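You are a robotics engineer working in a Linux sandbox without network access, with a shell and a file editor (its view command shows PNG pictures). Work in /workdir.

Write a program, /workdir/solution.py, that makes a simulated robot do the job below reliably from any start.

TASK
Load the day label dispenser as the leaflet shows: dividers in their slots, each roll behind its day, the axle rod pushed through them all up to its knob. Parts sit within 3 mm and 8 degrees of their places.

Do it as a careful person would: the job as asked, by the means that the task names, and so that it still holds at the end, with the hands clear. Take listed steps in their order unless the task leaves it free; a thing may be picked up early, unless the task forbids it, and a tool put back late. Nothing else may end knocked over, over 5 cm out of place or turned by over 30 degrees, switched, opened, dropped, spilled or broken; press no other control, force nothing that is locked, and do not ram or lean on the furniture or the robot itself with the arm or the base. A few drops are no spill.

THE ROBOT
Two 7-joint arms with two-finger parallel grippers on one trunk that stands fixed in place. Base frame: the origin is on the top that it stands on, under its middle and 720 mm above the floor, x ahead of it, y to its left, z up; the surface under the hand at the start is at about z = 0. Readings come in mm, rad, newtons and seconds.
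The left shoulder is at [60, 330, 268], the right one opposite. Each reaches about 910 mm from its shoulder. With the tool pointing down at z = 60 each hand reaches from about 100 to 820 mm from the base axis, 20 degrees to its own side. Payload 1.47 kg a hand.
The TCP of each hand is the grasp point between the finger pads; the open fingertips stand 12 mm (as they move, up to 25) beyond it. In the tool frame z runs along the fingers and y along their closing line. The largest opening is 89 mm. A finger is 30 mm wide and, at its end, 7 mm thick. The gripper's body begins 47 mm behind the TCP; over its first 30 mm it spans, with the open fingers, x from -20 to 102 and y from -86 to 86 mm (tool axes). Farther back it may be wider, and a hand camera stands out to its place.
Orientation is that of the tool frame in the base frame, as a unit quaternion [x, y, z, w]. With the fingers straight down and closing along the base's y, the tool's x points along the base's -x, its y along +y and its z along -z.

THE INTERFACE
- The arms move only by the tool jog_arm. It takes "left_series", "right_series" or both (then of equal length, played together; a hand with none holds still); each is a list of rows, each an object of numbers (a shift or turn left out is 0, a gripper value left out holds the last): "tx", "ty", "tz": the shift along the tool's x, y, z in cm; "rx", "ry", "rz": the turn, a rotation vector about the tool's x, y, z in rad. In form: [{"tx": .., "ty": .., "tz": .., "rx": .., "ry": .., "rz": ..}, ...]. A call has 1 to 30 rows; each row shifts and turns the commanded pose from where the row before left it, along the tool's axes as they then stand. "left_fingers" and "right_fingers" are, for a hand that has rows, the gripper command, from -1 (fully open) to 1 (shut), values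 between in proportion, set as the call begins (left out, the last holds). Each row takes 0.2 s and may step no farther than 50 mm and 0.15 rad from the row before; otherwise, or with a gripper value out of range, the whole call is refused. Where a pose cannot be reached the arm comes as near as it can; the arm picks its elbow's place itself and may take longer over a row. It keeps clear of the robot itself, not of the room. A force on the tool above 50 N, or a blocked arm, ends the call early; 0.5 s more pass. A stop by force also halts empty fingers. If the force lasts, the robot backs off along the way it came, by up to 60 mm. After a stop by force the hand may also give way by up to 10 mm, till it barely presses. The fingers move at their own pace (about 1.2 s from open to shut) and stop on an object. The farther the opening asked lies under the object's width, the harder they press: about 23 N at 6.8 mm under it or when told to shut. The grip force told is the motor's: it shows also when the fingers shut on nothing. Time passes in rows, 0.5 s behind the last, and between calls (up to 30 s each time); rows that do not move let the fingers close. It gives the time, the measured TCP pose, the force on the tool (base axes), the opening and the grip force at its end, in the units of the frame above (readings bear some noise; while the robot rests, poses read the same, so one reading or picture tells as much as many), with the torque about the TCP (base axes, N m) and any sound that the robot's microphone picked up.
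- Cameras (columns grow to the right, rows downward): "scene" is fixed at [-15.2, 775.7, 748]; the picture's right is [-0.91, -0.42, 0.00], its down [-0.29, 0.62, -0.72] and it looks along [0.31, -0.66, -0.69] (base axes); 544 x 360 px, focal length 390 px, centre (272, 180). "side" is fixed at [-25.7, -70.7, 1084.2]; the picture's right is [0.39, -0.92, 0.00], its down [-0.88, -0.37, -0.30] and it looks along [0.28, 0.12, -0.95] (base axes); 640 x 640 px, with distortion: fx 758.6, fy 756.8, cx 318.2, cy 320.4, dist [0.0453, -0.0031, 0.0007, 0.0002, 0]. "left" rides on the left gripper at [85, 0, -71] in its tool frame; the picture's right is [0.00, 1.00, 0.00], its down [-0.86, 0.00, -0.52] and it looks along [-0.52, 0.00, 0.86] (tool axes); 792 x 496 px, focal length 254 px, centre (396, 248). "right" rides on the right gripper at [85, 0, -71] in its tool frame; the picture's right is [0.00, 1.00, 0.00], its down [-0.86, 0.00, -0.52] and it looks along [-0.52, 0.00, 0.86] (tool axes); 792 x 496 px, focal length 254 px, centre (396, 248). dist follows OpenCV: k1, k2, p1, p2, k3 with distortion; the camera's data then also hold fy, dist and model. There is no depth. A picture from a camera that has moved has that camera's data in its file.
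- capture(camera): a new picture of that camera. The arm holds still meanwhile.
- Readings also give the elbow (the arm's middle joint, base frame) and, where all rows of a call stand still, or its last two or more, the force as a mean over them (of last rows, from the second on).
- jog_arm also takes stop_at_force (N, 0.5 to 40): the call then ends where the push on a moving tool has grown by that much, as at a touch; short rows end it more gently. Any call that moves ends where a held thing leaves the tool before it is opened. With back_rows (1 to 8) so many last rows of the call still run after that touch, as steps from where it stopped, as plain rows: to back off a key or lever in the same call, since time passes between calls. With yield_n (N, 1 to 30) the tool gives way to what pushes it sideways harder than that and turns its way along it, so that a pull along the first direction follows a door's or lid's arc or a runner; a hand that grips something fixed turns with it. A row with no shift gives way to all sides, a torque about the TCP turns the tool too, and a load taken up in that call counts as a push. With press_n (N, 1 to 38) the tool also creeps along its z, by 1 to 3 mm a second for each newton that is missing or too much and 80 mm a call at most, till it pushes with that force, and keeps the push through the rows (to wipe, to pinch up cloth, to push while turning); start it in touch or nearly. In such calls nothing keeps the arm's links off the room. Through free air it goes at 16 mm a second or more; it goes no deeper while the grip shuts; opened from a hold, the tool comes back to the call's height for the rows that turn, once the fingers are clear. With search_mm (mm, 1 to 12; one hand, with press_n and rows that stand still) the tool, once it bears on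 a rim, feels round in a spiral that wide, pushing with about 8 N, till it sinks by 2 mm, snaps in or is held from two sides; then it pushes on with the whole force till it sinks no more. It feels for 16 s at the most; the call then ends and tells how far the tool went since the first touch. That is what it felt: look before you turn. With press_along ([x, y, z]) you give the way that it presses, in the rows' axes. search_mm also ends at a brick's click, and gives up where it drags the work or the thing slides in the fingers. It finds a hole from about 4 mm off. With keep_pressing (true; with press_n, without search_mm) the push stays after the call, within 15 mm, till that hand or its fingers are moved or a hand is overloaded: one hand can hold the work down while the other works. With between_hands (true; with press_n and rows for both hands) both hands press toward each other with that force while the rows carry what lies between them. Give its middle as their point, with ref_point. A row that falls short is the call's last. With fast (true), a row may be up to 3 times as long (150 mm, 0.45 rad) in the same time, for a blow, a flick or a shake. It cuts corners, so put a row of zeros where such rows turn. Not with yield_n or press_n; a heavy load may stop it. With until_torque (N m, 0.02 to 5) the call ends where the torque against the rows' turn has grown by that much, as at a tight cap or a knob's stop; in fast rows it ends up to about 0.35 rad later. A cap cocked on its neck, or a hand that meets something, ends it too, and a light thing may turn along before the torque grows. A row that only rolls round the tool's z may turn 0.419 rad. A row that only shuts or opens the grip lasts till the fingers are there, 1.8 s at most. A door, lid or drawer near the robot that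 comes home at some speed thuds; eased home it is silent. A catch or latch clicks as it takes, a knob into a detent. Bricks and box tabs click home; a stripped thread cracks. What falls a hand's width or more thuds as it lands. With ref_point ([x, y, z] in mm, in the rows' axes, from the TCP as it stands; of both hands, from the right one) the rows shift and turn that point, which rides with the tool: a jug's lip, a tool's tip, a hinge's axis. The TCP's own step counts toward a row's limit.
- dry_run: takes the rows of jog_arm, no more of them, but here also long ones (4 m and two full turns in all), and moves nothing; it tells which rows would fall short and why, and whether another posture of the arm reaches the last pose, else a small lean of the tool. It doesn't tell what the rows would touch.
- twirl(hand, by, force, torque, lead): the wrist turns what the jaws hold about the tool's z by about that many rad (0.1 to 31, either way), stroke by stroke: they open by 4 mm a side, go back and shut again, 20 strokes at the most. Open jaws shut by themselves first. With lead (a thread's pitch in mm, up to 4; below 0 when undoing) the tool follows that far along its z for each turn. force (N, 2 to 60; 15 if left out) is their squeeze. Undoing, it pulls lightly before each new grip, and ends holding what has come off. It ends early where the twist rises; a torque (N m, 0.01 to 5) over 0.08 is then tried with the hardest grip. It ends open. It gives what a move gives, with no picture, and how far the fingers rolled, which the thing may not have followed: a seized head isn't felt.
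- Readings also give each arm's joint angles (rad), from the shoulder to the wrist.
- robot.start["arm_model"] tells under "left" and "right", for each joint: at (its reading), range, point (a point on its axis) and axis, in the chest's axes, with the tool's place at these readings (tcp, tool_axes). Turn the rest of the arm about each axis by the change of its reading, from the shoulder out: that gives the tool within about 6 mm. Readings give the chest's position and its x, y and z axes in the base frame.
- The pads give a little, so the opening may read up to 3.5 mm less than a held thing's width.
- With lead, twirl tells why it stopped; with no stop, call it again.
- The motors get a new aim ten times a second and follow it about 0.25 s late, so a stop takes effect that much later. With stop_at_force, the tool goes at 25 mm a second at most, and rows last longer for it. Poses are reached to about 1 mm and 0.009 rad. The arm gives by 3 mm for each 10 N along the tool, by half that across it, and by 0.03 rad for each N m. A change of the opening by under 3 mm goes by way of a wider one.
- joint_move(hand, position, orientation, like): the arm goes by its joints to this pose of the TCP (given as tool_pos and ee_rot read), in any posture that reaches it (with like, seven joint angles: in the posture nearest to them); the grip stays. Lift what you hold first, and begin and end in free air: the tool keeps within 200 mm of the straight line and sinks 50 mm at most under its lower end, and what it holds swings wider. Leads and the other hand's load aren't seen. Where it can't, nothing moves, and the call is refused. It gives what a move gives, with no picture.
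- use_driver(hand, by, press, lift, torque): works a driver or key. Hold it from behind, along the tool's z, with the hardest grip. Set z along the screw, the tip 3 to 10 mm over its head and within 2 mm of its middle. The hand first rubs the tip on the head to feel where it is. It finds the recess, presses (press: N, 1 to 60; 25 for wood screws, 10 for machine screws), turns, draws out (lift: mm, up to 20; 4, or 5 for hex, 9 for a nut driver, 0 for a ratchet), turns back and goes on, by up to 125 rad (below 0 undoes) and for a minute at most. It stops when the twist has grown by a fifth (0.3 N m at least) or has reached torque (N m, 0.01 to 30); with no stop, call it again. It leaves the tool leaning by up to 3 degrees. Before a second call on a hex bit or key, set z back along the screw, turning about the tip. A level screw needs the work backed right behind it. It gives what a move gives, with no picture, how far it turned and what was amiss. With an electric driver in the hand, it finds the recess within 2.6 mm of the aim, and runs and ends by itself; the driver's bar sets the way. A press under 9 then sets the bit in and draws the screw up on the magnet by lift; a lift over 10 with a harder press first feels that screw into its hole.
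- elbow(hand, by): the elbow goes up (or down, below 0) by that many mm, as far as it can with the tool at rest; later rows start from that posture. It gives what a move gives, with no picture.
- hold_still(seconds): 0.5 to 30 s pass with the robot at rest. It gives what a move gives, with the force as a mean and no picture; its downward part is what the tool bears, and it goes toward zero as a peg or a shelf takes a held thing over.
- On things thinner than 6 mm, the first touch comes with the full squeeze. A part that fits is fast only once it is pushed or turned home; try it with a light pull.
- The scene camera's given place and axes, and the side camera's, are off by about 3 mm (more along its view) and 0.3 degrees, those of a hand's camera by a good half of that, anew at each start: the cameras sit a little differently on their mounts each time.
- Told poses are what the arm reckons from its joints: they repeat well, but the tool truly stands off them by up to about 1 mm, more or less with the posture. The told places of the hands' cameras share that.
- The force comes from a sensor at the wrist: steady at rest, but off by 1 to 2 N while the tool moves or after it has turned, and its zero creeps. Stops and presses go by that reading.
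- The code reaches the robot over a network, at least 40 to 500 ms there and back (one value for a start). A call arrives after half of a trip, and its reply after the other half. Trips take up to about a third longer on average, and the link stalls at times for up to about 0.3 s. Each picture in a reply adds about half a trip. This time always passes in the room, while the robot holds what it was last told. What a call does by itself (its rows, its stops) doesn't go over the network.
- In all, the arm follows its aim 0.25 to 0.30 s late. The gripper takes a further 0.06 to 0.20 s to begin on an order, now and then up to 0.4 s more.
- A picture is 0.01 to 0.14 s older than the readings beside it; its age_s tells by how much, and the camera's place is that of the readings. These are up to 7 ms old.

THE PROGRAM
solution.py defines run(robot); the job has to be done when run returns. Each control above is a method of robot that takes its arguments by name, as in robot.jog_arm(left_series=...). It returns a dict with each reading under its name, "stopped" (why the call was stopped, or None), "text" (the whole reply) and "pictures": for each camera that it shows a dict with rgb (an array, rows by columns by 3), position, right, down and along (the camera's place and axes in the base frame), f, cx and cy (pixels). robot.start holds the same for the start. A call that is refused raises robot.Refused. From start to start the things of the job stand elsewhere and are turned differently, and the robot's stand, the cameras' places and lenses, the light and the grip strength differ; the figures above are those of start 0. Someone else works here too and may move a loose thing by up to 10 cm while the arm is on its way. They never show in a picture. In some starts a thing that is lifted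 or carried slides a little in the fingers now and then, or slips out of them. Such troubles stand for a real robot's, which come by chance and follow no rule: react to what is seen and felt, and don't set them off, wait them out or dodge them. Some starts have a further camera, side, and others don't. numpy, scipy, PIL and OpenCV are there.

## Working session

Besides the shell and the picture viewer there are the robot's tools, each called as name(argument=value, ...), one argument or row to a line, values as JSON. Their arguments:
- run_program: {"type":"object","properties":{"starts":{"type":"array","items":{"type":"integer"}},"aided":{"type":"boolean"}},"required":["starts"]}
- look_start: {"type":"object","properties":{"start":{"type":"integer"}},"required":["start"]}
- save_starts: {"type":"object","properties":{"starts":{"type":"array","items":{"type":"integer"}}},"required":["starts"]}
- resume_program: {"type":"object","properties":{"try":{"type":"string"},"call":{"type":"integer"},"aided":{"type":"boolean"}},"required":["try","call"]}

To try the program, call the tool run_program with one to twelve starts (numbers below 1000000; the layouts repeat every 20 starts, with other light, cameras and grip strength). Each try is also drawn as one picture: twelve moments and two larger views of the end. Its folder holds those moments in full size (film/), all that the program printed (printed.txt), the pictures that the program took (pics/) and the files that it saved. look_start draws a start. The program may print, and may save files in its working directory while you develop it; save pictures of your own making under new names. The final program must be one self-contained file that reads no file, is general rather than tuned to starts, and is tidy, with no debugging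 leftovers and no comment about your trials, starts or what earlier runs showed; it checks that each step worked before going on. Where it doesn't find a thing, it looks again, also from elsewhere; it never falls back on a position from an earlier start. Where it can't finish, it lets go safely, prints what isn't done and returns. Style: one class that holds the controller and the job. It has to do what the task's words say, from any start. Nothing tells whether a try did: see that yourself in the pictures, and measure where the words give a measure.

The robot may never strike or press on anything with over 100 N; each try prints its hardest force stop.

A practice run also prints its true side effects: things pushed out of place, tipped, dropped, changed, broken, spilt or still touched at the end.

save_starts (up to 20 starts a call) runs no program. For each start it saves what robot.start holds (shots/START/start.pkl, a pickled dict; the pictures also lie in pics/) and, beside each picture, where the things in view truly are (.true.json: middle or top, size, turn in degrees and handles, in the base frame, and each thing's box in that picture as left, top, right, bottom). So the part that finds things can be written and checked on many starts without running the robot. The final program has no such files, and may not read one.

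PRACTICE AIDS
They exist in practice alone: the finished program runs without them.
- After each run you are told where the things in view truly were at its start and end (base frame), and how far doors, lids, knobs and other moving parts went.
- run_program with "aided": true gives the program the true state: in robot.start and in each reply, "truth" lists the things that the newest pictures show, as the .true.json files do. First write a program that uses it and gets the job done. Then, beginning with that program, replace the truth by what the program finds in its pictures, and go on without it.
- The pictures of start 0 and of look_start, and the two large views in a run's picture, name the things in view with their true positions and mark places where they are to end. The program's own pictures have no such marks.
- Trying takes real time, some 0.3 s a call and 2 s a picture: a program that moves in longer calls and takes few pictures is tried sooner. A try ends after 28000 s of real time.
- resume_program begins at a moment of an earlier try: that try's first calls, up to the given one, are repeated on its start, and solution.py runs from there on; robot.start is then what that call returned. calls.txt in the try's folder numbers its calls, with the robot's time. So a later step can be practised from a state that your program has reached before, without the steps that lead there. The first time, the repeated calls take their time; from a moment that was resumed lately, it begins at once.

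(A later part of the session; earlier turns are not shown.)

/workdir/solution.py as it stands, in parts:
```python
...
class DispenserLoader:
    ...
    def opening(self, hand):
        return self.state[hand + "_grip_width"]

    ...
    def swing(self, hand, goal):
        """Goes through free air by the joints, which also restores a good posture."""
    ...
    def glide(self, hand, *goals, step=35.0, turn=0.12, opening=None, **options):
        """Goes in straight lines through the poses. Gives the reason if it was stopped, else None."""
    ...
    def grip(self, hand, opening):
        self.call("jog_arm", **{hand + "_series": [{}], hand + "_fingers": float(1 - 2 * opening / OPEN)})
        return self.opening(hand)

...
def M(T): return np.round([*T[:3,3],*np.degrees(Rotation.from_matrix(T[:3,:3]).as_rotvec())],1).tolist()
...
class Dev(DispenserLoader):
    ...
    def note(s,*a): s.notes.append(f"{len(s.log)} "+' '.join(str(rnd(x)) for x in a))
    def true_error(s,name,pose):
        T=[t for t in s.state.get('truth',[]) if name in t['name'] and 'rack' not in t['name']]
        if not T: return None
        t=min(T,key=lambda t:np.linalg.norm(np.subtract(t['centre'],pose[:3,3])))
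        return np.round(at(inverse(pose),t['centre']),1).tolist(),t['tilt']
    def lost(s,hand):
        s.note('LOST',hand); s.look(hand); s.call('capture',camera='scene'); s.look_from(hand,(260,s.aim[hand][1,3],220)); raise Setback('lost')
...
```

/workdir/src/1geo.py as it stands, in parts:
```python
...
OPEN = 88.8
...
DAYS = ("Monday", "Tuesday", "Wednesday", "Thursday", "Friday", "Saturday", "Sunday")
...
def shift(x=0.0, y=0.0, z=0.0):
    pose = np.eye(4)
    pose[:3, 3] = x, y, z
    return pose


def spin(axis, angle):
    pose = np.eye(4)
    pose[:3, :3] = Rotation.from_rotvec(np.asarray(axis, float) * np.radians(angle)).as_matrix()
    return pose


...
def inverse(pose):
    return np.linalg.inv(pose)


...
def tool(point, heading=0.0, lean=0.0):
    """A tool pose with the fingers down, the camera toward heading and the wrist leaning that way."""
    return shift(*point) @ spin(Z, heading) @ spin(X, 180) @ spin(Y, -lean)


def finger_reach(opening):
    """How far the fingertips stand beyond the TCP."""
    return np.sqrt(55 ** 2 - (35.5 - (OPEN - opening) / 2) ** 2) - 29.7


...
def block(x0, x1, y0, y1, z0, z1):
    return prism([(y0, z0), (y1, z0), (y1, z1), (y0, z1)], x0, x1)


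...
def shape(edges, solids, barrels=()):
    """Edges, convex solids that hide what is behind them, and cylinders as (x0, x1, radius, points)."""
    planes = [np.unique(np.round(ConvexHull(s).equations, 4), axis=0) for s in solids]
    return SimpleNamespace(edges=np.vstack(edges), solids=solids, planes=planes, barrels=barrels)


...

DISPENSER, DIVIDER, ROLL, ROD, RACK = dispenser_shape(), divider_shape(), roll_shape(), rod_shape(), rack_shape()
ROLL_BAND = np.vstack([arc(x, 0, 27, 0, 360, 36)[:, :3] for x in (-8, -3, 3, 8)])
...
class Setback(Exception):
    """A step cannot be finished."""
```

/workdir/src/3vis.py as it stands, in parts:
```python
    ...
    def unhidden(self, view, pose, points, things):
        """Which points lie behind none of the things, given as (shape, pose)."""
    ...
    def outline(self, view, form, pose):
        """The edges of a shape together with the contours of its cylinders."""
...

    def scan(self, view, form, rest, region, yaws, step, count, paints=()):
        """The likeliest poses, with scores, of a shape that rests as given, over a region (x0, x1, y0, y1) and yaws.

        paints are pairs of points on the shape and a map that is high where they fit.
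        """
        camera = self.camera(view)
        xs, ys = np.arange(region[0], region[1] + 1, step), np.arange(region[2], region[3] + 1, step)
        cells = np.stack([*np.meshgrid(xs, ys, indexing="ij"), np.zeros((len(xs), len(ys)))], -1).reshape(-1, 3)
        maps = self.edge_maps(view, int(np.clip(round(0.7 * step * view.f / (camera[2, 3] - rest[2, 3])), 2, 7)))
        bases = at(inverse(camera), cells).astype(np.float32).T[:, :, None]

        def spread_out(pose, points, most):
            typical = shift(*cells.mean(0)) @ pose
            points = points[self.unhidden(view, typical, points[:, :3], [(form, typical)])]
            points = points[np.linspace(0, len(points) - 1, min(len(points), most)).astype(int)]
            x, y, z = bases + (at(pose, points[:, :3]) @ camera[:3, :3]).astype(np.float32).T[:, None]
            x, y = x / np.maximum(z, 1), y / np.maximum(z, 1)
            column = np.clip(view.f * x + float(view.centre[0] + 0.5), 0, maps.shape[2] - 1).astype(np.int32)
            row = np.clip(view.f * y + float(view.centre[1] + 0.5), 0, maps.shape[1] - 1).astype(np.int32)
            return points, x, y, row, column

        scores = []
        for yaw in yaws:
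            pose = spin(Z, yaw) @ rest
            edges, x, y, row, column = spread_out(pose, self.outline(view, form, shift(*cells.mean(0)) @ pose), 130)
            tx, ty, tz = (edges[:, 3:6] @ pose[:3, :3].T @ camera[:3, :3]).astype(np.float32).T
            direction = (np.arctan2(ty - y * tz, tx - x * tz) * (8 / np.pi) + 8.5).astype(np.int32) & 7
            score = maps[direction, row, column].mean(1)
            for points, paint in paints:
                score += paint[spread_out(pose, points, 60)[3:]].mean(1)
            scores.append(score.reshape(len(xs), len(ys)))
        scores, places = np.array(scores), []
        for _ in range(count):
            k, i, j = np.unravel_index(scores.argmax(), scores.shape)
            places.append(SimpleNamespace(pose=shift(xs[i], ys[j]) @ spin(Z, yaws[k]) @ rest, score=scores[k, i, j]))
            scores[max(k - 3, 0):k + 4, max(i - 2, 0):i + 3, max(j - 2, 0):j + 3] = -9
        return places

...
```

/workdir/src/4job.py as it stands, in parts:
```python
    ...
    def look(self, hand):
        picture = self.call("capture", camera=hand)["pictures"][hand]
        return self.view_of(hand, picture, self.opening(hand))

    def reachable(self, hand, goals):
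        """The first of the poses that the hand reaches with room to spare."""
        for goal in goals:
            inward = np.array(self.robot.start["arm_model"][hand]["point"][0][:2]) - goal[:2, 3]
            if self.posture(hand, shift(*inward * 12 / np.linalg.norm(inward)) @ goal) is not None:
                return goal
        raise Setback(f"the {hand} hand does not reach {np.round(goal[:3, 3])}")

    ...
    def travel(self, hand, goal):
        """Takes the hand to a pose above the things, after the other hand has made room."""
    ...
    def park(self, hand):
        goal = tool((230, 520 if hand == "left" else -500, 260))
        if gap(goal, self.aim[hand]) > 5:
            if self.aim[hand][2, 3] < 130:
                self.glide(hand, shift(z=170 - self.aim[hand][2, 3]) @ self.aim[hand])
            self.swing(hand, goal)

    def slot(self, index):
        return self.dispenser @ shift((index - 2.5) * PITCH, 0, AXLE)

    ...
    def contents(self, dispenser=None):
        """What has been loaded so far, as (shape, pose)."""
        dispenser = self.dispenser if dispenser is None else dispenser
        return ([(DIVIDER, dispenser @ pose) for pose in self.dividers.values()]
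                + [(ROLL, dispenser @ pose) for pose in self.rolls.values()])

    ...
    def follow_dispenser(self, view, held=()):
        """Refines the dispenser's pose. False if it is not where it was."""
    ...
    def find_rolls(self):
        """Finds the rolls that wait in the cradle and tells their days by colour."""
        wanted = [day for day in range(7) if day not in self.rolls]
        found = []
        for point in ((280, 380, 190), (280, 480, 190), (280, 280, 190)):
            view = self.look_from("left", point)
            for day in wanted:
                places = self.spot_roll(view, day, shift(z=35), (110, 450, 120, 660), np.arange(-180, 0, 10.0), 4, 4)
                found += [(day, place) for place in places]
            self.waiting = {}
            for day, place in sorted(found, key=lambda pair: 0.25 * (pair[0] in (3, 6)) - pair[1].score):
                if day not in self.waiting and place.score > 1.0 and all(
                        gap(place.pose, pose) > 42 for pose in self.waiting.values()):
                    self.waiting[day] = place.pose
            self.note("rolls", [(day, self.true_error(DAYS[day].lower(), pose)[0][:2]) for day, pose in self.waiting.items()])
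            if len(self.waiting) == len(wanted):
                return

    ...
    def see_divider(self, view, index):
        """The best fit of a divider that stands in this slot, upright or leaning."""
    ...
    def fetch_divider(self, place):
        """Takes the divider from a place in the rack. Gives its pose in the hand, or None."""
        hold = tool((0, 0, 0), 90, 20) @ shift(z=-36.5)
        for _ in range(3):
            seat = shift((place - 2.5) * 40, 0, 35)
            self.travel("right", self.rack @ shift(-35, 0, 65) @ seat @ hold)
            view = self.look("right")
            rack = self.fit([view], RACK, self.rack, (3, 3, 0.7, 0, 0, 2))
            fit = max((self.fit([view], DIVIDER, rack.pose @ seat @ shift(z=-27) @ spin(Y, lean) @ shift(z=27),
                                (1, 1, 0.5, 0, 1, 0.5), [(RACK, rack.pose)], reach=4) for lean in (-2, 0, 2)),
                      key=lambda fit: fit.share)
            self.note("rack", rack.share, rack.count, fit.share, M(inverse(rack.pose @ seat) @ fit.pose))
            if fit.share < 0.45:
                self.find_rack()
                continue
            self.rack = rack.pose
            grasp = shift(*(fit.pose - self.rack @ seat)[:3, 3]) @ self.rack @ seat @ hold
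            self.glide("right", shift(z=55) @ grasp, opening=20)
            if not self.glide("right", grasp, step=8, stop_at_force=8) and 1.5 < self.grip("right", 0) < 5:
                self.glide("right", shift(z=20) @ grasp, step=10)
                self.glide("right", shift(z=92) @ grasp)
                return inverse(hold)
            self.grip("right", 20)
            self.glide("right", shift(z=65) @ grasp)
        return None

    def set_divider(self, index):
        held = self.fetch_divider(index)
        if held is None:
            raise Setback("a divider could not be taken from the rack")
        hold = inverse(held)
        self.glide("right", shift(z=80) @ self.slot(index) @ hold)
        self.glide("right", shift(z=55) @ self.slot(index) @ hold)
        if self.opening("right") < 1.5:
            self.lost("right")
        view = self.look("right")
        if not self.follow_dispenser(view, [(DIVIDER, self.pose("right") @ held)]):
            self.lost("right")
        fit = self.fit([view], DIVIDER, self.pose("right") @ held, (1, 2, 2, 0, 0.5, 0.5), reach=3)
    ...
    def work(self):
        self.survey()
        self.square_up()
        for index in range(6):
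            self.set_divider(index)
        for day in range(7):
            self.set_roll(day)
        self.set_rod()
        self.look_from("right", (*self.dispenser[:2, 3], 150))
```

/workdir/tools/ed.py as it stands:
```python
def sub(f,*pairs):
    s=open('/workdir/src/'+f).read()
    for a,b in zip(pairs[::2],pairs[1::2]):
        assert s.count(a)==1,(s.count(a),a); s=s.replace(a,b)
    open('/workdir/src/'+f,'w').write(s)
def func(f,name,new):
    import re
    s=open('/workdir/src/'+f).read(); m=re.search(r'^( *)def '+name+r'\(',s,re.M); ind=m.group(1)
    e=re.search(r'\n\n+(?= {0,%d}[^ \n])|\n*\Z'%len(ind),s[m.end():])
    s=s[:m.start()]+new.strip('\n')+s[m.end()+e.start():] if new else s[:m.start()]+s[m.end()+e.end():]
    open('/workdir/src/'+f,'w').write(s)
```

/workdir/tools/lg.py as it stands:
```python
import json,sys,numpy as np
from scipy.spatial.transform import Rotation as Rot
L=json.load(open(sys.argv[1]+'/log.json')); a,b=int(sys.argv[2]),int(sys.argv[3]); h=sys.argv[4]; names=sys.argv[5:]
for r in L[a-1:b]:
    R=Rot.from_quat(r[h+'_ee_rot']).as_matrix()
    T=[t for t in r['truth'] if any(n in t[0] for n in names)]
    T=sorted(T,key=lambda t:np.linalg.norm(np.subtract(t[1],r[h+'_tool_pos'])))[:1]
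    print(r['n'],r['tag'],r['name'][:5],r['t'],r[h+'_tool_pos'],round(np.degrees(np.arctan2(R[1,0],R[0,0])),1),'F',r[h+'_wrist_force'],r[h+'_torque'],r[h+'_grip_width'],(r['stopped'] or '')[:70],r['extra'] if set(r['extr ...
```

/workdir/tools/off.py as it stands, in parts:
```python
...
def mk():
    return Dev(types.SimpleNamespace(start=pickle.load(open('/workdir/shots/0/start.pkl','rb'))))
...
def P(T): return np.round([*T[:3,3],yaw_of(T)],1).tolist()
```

run_program(
  starts=[41],
  aided=true,
)

```text
start 41: the program ran to its end; ended at 141 s after 83 calls; force stops 0; side effects: divider is still touched; picture: runs/010_start41/film.png
truly, at the start (base frame, mm): label dispenser middle [223.0, 80.0, 40.0], turned -102.0 degrees; monday label roll middle [346.0, 380.0, 35.0], turned -6.0 degrees; tuesday label roll middle [236.0, 333.0, 35.0], turned -6.0 degrees; wednesday label roll middle [333.0, 264.0, 35.0], turned -6.0 degrees; thursday label roll middle [248.0, 448.0, 35.0], turned -6.0 degrees; friday label roll middle [340.0, 322.0, 35.0], turned -6.0 degrees; saturday label roll middle [230.0, 275.0, 35.0], turned -6.0 degrees; sunday label roll middle [242.0, 391.0, 35.0], turned -6.0 degrees; divider middle [223.0, -127.0, 38.0], turned -94.0 degrees; divider middle [220.0, -166.0, 38.0], turned -94.0 degrees; divider middle [217.0, -206.0, 38.0], turned -94.0 degrees; divider middle [214.0, -246.0, 38.0], turned -94.0 degrees; divider middle [212.0, -286.0, 38.0], turned -94.0 degrees; divider middle [209.0, -326.0, 38.0], turned -94.0 degrees; axle rod middle [311.0, -233.0, 28.0], turned 176.0 degrees; day label leaflet middle [553.0, 150.0, 133.0], turned -87.0 degrees
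truly, at the end (base frame, mm): label dispenser middle [235.0, 80.0, 40.0], turned -90.0 degrees; monday label roll middle [346.0, 380.0, 35.0], turned -6.0 degrees; tuesday label roll middle [236.0, 333.0, 35.0], turned -6.0 degrees; wednesday label roll middle [333.0, 264.0, 35.0], turned -6.0 degrees; thursday label roll middle [248.0, 448.0, 35.0], turned -6.0 degrees; friday label roll middle [340.0, 322.0, 35.0], turned -6.0 degrees; saturday label roll middle [230.0, 275.0, 35.0], turned -6.0 degrees; sunday label roll middle [242.0, 391.0, 35.0], turned -6.0 degrees; divider middle [240.0, 165.0, 50.0], turned -90.0 degrees; divider middle [239.0, 129.0, 60.0], turned -90.0 degrees; divider middle [217.0, -207.0, 38.0], turned -94.0 degrees; divider middle [214.0, -247.0, 38.0], turned -94.0 degrees; divider middle [211.0, -287.0, 38.0], turned -94.0 degrees; divider middle [209.0, -326.0, 38.0], turned -94.0 degrees; axle rod middle [311.0, -233.0, 28.0], turned 176.0 degrees; roll cradle middle [292.0, 356.0, 15.0], turned -96.0 degrees
SETBACK divider 2 does not go into its slot
```

```bash
cd /workdir; cat runs/010_start41/notes.txt; python3 tools/lg.py runs/010_start41 46 70 right divider | sed 's/set_divider://; s/glide:[0-9]*//' | cut -c1-210
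```

```text
21 rolls [[1, [-1.0, -6.0]], [0, [-0.7, 3.9]], [4, [0.9, 6.3]], [3, [0.3, -2.0]], [2, [0.2, -1.0]], [6, [1.0, 0.2]]]
23 rolls [[1, [-1.0, -6.0]], [5, [1.0, 0.2]], [0, [-0.7, 3.9]], [4, [0.9, 6.3]], [3, [0.3, -2.0]], [2, [0.2, -1.0]], [6, [1.0, 0.2]]]
37 rack 0.46 80 0.76 [-0.1, 0.1, 0.1, 0.0, -1.9, -0.1]
45 in hand 0.8 20 [-0.0, -0.2, 0.0, 0.0, 0.0, -0.1]
47 seat [0, 0] [0.7, -0.2, 0.8] [-0.1, 0.1, -0.6]
52 divider 0 0.9 0.09 [-0.5, 0.0, -0.2] [[-0.7, -0.9, 3.4], 0]
54 rack 0.49 106 0.72 [-0.4, -0.1, 0.1, -0.0, -1.8, 0.1]
62 in hand 0.68 20 [-0.4, 0.1, 0.1, -0.0, 0.1, -0.1]
64 seat [0, 0] [-6.2, -0.2, -17.0] [-0.3, -0.1, 0.4]
67 seat [0, 1.5] [-5.7, 0.4, -17.4] [-0.4, -0.4, 0.7]
70 seat [0, -1.5] [-5.9, 0.2, -17.2] [-0.1, 0.4, 0.6]
73 seat [1.2, 0] [-5.6, -0.2, -17.5] [-0.1, -0.1, 0.6]
76 seat [-1.2, 0] [-5.1, 0.0, -17.8] [-0.4, -0.2, 0.8]
79 seat [0, 3.5] [-5.4, 0.0, -17.9] [-0.3, -0.1, 0.8]
82 seat [0, -3.5] [-2.0, -0.1, -6.7] [-2.2, 0.7, 0.2]
46 722  jog_a 90.0 [254.5, 165.0, 105.9] 0.0 F [0.1, 0.1, 0.0] [-0.01, -0.01, 0.0] 2.9   [([241.0, 165.0, 75.0], -90.0, 0)]
47 723  jog_a 93.3 [253.8, 164.7, 80.5] 0.0 F [-0.1, 0.1, -0.6] [-0.04, 0.01, 0.02] 2.9   [([240.0, 165.0, 50.0], -90.0, 0)]
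48 730  jog_a 94.2 [253.8, 164.4, 81.6] 0.0 F [-0.1, -0.4, -0.3] [0.04, -0.01, -0.02] 2.9   [([240.0, 165.0, 51.0], -90.0, 0)]
49 731 grip:281 jog_a 95.7 [253.7, 164.4, 81.5] 0.0 F [0.1, -0.2, 0.0] [0.03, 0.01, -0.01] 7.9   [([240.0, 165.0, 50.0], -90.0, 0)]
50 732  jog_a 97.3 [254.0, 164.3, 106.6] 0.0 F [-0.1, 0.3, 0.2] [-0.05, -0.01, 0.01] 7.9   [([240.0, 165.0, 50.0], -90.0, 0)]
51 733  jog_a 98.4 [254.2, 164.5, 146.3] 0.0 F [-0.3, 0.2, -0.5] [-0.04, -0.01, 0.0] 20.0   [([240.0, 165.0, 50.0], -90.0, 0)]
52 734 look:477 captu 98.4 [254.2, 164.5, 146.3] 0.0 F [-0.3, 0.2, -0.5] [-0.04, -0.01, 0.0] 20.0   [([240.0, 165.0, 50.0], -90.0, 0)]
53 707 fetch_divider:685 travel:499 swing:241 joint 101.0 [236.2, -132.7, 133.5] -4.0 F [0.1, 0.4, -0.2] [-0.06, 0.02, 0.01] 20.0   [([220.0, -166.0, 38.0], -94.0, 2)]
54 707 fetch_divider:686 look:477 captu 101.0 [236.2, -132.7, 133.5] -4.0 F [0.1, 0.4, -0.2] [-0.06, 0.02, 0.01] 20.0   [([220.0, -166.0, 38.0], -94.0, 2)]
55 707 fetch_divider:697  jog_a 102.5 [233.6, -167.2, 123.8] -3.9 F [-0.3, 0.0, -0.2] [-0.01, -0.03, -0.01] 20.0   [([220.0, -166.0, 38.0], -94.0, 2)]
56 707 fetch_divider:698  jog_a 105.5 [232.9, -166.9, 69.2] -4.1 F [0.1, 0.0, 0.2] [0.0, -0.01, 0.0] 20.0   [([220.0, -166.0, 38.0], -94.0, 2)]
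57 707 fetch_divider:698 grip:281 jog_a 107.0 [232.8, -167.2, 69.2] -4.0 F [-0.3, -1.1, 0.0] [-0.03, 0.01, -0.01] 2.9   [([220.0, -166.0, 38.0], -94.0, 0)]
58 707 fetch_divider:699  jog_a 108.2 [233.5, -167.4, 88.6] -3.9 F [0.0, -0.5, -0.5] [0.06, 0.0, -0.02] 2.9   [([221.0, -166.0, 57.0], -94.0, 0)]
59 707 fetch_divider:700  jog_a 109.5 [233.1, -167.7, 161.2] -3.9 F [0.1, -0.1, -0.1] [0.01, 0.0, 0.0] 2.9   [([220.0, -167.0, 129.0], -94.0, 0)]
60 711  jog_a 112.1 [253.8, 131.0, 161.1] 0.0 F [0.0, 0.0, 0.3] [0.02, -0.04, -0.01] 2.9   [([241.0, 131.0, 127.0], -90.0, 4)]
61 712  jog_a 113.0 [254.0, 130.3, 136.0] 0.0 F [0.2, -0.2, 0.0] [0.03, 0.02, 0.0] 2.9   [([242.0, 131.0, 102.0], -90.0, 4)]
62 715 look:477 captu 113.0 [254.0, 130.3, 136.0] 0.0 F [0.2, -0.2, 0.0] [0.03, 0.02, 0.0] 2.9   [([241.0, 130.0, 101.0], -90.0, 4)]
63 722  jog_a 114.3 [254.0, 130.9, 104.8] 0.0 F [-0.3, 0.2, -0.4] [-0.04, -0.04, 0.03] 2.9   [([242.0, 131.0, 69.0], -90.0, 6)]
64 723  jog_a 116.0 [253.7, 130.8, 99.4] 0.0 F [-0.3, -0.1, 0.4] [0.03, -0.03, -0.01] 2.9 stopped in row 5 (right hand): the force on the tool changed by as muc  [([242.0, 131.0, 63.0], -90.0, 6)]
65 727  jog_a 117.0 [253.9, 130.9, 107.3] 0.0 F [-0.1, 0.2, 0.2] [-0.03, -0.04, 0.0] 2.9   [([242.0, 131.0, 71.0], -90.0, 6)]
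66 722  jog_a 117.9 [256.0, 130.3, 105.0] 0.0 F [0.1, 0.0, -0.1] [0.01, 0.0, 0.0] 2.9   [([244.0, 130.0, 69.0], -90.0, 6)]
67 723  jog_a 119.9 [255.8, 130.2, 99.6] 0.0 F [-0.4, -0.4, 0.7] [0.0, -0.02, -0.02] 2.9 stopped in row 6 (right hand): the force on the tool changed by as muc  [([244.0, 130.0, 64.0], -90.0, 6)]
68 727  jog_a 120.8 [255.5, 129.8, 107.6] 0.0 F [0.0, -0.1, -0.2] [0.02, 0.0, -0.01] 2.9   [([244.0, 130.0, 71.0], -90.0, 6)]
69 722  jog_a 121.8 [252.0, 130.3, 105.6] 0.0 F [-0.2, 0.1, -0.2] [-0.02, -0.03, 0.0] 2.9   [([240.0, 130.0, 69.0], -90.0, 6)]
70 723  jog_a 123.5 [252.5, 130.4, 99.4] 0.0 F [-0.1, 0.4, 0.6] [-0.06, 0.03, 0.02] 2.9 stopped in row 5 (right hand): the force on the tool changed by as muc  [([241.0, 130.0, 63.0], -90.0, 6)]
```

```bash
cd /workdir; python3 - <<'E'
import sys; sys.path.insert(0,'tools')
from ed import *
sub('3vis.py','''    def scan(self, view, form, rest, region, yaws, step, count, paints=()):''','''    def scan(self, view, form, rest, region, yaws, step, count, paints=(), plane=np.eye(4), others=()):''',
'''        paints are pairs of points on the shape and a map that is high where they fit.
        """
        camera = self.camera(view)
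''','''        paints are pairs of points on the shape and a map that is high where they fit.
        The search runs in the x-y plane of the frame plane.
        """
        camera = inverse(plane) @ self.camera(view)
''',
'''view.f / (camera[2, 3] - rest[2, 3])), 2, 7)))''','''view.f / abs(camera[2, 3] - rest[2, 3])), 2, 7)))''',
'''            typical = shift(*cells.mean(0)) @ pose
            points = points[self.unhidden(view, typical, points[:, :3], [(form, typical)])]''','''            typical = middle @ pose
            points = points[self.unhidden(view, typical, points[:, :3], [(form, typical), *others])]''',
'''self.outline(view, form, shift(*cells.mean(0)) @ pose), 130)''','''self.outline(view, form, middle @ pose), 130)''',
'''.T[:, :, None]

''','''.T[:, :, None]
        middle = plane @ shift(*cells.mean(0))

''',
'pose=shift(xs[i], ys[j]) @ spin(Z, yaws[k]) @ rest, score','pose=plane @ shift(xs[i], ys[j]) @ spin(Z, yaws[k]) @ rest, score')
sub('1geo.py','''DISPENSER, DIVIDER, ROLL, ROD, RACK =''','''def finger_shape(opening):
    """Both fingers in the tool frame; it serves to hide what is behind them."""
    tip = finger_reach(opening)
    return shape([np.zeros((0, 10))], [block(-17, 17, side * opening / 2, side * (opening / 2 + 12), -50, tip + 2)
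                                       for side in (-1, 1)])


DISPENSER, DIVIDER, ROLL, ROD, RACK =''')
sub('4job.py','''        hold = tool((0, 0, 0), 90, 20) @ shift(z=-36.5)''','''        hold = tool((0, -4, 0), 90, 20) @ shift(z=-28)''',
'''shift(-35, 0, 65) @ seat @ hold)''','''shift(-35, 0, 72) @ seat @ hold)''',
'''self.glide("right", shift(z=55) @ grasp, opening=20)''','''self.glide("right", shift(z=50) @ grasp, opening=20)''',
'''            self.glide("right", shift(z=65) @ grasp)
        return None''','''            self.glide("right", shift(z=72) @ grasp)
        return None''')
func('4job.py','set_divider','''
    def watch_slot(self, index):
        """Puts the left hand where its camera faces a divider that hangs over the slot."""
        self.travel("left", self.reachable("left", [self.slot(index) @ tool((-130, y, z), 180, 22)
                                                    for y, z in ((0, 105), (25, 115), (45, 130), (60, 150))]))
        self.grip("left", OPEN)

    def see_held_divider(self, held):
        """The pose of the divider in the right hand as the left camera sees it."""
        view, hand = self.look("left"), self.pose("right")
        others = [(finger_shape(3), hand), (DISPENSER, self.dispenser), *self.contents()]
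        plane = hand @ held @ spin(Y, 90)
        guesses = self.scan(view, DIVIDER, spin(Y, -90), (-12, 20, -14, 14), np.arange(-24, 25, 3.0), 2, 6, (), plane, others)
        fits = [self.fit([view], DIVIDER, pose, (0.3, 2, 2, 3, 0, 0), others, reach=3)
                for pose in [hand @ held] + [guess.pose for guess in guesses]]
        best = max(fits, key=lambda fit: fit.hits)
        change = inverse(hand @ held) @ best.pose
        self.note("held", best.share, best.count, M(change), self.true_error("divider", best.pose))
        change[0, 3] = 0
        return held @ change if best.share > 0.35 else held

    def set_divider(self, index):
        self.watch_slot(index)
        held = self.fetch_divider(index)
        if held is None:
            raise Setback("a divider could not be taken from the rack")
        self.glide("right", shift(z=80) @ self.slot(index) @ inverse(held))
        for x, y in ((0, 0), (0, 0), (0, 1.5), (0, -1.5), (1.2, 0), (-1.2, 0), (0, 3.5), (0, -3.5)):
            self.glide("right", shift(z=60) @ self.slot(index) @ inverse(held))
            if self.opening("right") < 1.5:
                self.lost("right")
            if not self.follow_dispenser(self.look("right"), [(DIVIDER, self.pose("right") @ held)]):
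                self.lost("right")
            held = self.see_held_divider(held)
            seat = self.slot(index) @ shift(x, y) @ inverse(held)
            self.glide("right", shift(z=40) @ seat, shift(z=24) @ seat)
            self.glide("right", shift(z=-1.5) @ seat, step=2, stop_at_force=5)
            self.note("seat", (x, y), (self.pose("right") - seat)[:3, 3], self.state["right_wrist_force"])
            if (self.pose("right") - seat)[2, 3] < 3:
                break
            self.glide("right", shift(z=30) @ self.aim["right"], step=10)
        else:
            raise Setback(f"divider {index + 1} does not go into its slot")
        self.glide("right", shift(z=1.5) @ self.aim["right"])
        self.grip("right", 7)
        self.glide("right", shift(z=35) @ self.aim["right"], step=8)
        self.glide("right", shift(z=72) @ seat, opening=20)
        view = self.look("right")
        self.follow_dispenser(view)
        fit = self.see_divider(view, index)
        self.note("divider", index, fit.share, fit.lean, M(inverse(self.slot(index)) @ fit.pose)[:3], self.true_error("divider", self.slot(index) @ shift(z=2.5)))
        self.dividers[index] = inverse(self.dispenser) @ self.slot(index)
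''')
sub('4job.py','''            self.set_divider(index)
''','''            self.set_divider(index)
        self.park("right")
''','''self.true_error(DAYS[day].lower(), pose)[0][:2]) for''','''self.true_error(DAYS[day].lower(), pose)) for''',
'''            raise Setback("a divider could not be taken from the rack")
        self.glide("right", shift(z=80)''','''            raise Setback("a divider could not be taken from the rack")
        self.glide("right", shift(z=80)''',
'''        self.watch_slot(index)
        held = self.fetch_divider(index)
''','''        held = self.fetch_divider(index)
        self.watch_slot(index)
''',
'''        self.travel("left", self.reachable("left", [self.slot(index) @ tool((-130, y, z), 180, 22)
                                                    for y, z in ((0, 105), (25, 115), (45, 130), (60, 150))]))''','''        self.swing("left", self.reachable("left", [self.slot(index) @ tool((-130, y, z), 180, 22)
                                                   for y, z in ((0, 105), (25, 115), (45, 130), (60, 150))]))''')
E
cat > tmp/t8.py <<'E'
exec(open('tools/off.py').read())
s=mk()
for yd in(10,80,150):
    s.dispenser=shift(240,yd)@spin(Z,-90); s.swing=lambda h,g:print(P(g),end=' '); s.grip=lambda *a:0
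    for i in range(6): s.watch_slot(i)
    print()
E
python3 tmp/t8.py; cat src/[1-9]*.py > solution.py
```

```text
[265.0, 224.5, 162.0, 90.0] [265.0, 190.7, 162.0, 90.0] [240.0, 156.9, 152.0, 90.0] [240.0, 123.1, 152.0, 90.0] [240.0, 89.3, 152.0, 90.0] [240.0, 55.5, 152.0, 90.0] 
[240.0, 294.5, 152.0, 90.0] [240.0, 260.7, 152.0, 90.0] [265.0, 226.9, 162.0, 90.0] [265.0, 193.1, 162.0, 90.0] [240.0, 159.3, 152.0, 90.0] [240.0, 125.5, 152.0, 90.0] 
[240.0, 364.5, 152.0, 90.0] [240.0, 330.7, 152.0, 90.0] [240.0, 296.9, 152.0, 90.0] [240.0, 263.1, 152.0, 90.0] [265.0, 229.3, 162.0, 90.0] [265.0, 195.5, 162.0, 90.0] 
```

run_program(
  starts=[41,42],
  aided=true,
)

```text
start 41: the program ran to its end; ended at 498 s after 337 calls; force stops 0; side effects: none; picture: runs/011_start41/film.png
truly, at the start (base frame, mm): label dispenser middle [223.0, 80.0, 40.0], turned -102.0 degrees; monday label roll middle [346.0, 380.0, 35.0], turned -6.0 degrees; tuesday label roll middle [236.0, 333.0, 35.0], turned -6.0 degrees; wednesday label roll middle [333.0, 264.0, 35.0], turned -6.0 degrees; thursday label roll middle [248.0, 448.0, 35.0], turned -6.0 degrees; friday label roll middle [340.0, 322.0, 35.0], turned -6.0 degrees; saturday label roll middle [230.0, 275.0, 35.0], turned -6.0 degrees; sunday label roll middle [242.0, 391.0, 35.0], turned -6.0 degrees; divider middle [223.0, -127.0, 38.0], turned -94.0 degrees; divider middle [220.0, -166.0, 38.0], turned -94.0 degrees; divider middle [217.0, -206.0, 38.0], turned -94.0 degrees; divider middle [214.0, -246.0, 38.0], turned -94.0 degrees; divider middle [212.0, -286.0, 38.0], turned -94.0 degrees; divider middle [209.0, -326.0, 38.0], turned -94.0 degrees; axle rod middle [311.0, -233.0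, 28.0], turned 176.0 degrees; day label leaflet middle [553.0, 150.0, 133.0], turned -87.0 degrees
truly, at the end (base frame, mm): label dispenser middle [235.0, 82.0, 40.0], turned -90.0 degrees; monday label roll middle [239.0, 184.0, 47.0], turned -1.0 degrees; tuesday label roll middle [240.0, 150.0, 47.0], turned -2.0 degrees; wednesday label roll middle [239.0, 116.0, 47.0], turned 2.0 degrees; thursday label roll middle [239.0, 82.0, 47.0], turned -1.0 degrees; friday label roll middle [239.0, 48.0, 47.0], turned 0.0 degrees; saturday label roll middle [240.0, 14.0, 47.0], turned -2.0 degrees; sunday label roll middle [241.0, -19.0, 47.0], turned 0.0 degrees; divider middle [240.0, 168.0, 50.0], turned -90.0 degrees; divider middle [240.0, 134.0, 50.0], turned -90.0 degrees; divider middle [240.0, 101.0, 50.0], turned -90.0 degrees; divider middle [240.0, 67.0, 50.0], turned -90.0 degrees; divider middle [240.0, 33.0, 50.0], turned -90.0 degrees; divider middle [240.0, -2.0, 50.0], turned -90.0 degrees; axle rod middle [267.0, -182.0, 22.0], turned 5.0 degrees; roll cradle middle [292.0, 356.0, 15.0], turned -96.0 degrees

start 42: the program ran to its end; ended at 363 s after 270 calls; force stops 0; side effects: none; picture: runs/011_start42/film.png
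truly, at the start (base frame, mm): label dispenser middle [217.0, 94.0, 40.0], turned -76.0 degrees; monday label roll middle [327.0, 414.0, 35.0], turned 0.0 degrees; tuesday label roll middle [223.0, 356.0, 35.0], turned 0.0 degrees; wednesday label roll middle [327.0, 298.0, 35.0], turned 0.0 degrees; thursday label roll middle [223.0, 472.0, 35.0], turned 0.0 degrees; friday label roll middle [327.0, 356.0, 35.0], turned 0.0 degrees; saturday label roll middle [223.0, 298.0, 35.0], turned 0.0 degrees; sunday label roll middle [223.0, 414.0, 35.0], turned 0.0 degrees; divider middle [263.0, -124.0, 38.0], turned -90.0 degrees; divider middle [263.0, -164.0, 38.0], turned -90.0 degrees; divider middle [263.0, -204.0, 38.0], turned -90.0 degrees; divider middle [263.0, -244.0, 38.0], turned -90.0 degrees; divider middle [263.0, -284.0, 38.0], turned -90.0 degrees; divider middle [263.0, -324.0, 38.0], turned -90.0 degrees; axle rod middle [359.0, -224.0, 28.0], turned -180.0 degrees; day label leaflet middle [540.0, 183.0, 133.0], turned -76.0 degrees
truly, at the end (base frame, mm): label dispenser middle [235.0, 96.0, 40.0], turned -90.0 degrees; monday label roll middle [239.0, 199.0, 47.0], turned 0.0 degrees; tuesday label roll middle [241.0, 164.0, 47.0], turned -1.0 degrees; wednesday label roll middle [239.0, 128.0, 47.0], turned 0.0 degrees; thursday label roll middle [239.0, 96.0, 47.0], turned 0.0 degrees; friday label roll middle [239.0, 62.0, 47.0], turned 0.0 degrees; saturday label roll middle [223.0, 298.0, 35.0], turned 0.0 degrees; sunday label roll middle [223.0, 414.0, 35.0], turned 0.0 degrees; divider middle [241.0, 179.0, 50.0], turned -90.0 degrees; divider middle [241.0, 146.0, 50.0], turned -90.0 degrees; divider middle [241.0, 112.0, 50.0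], turned -90.0 degrees; divider middle [241.0, 80.0, 49.0], turned -90.0 degrees; divider middle [241.0, 47.0, 49.0], turned -90.0 degrees; divider middle [240.0, 8.0, 49.0], turned -90.0 degrees; axle rod middle [359.0, -223.0, 28.0], turned -180.0 degrees; roll cradle middle [276.0, 385.0, 15.0], turned -90.0 degrees
SETBACK the Saturday roll could not be taken from the cradle
```

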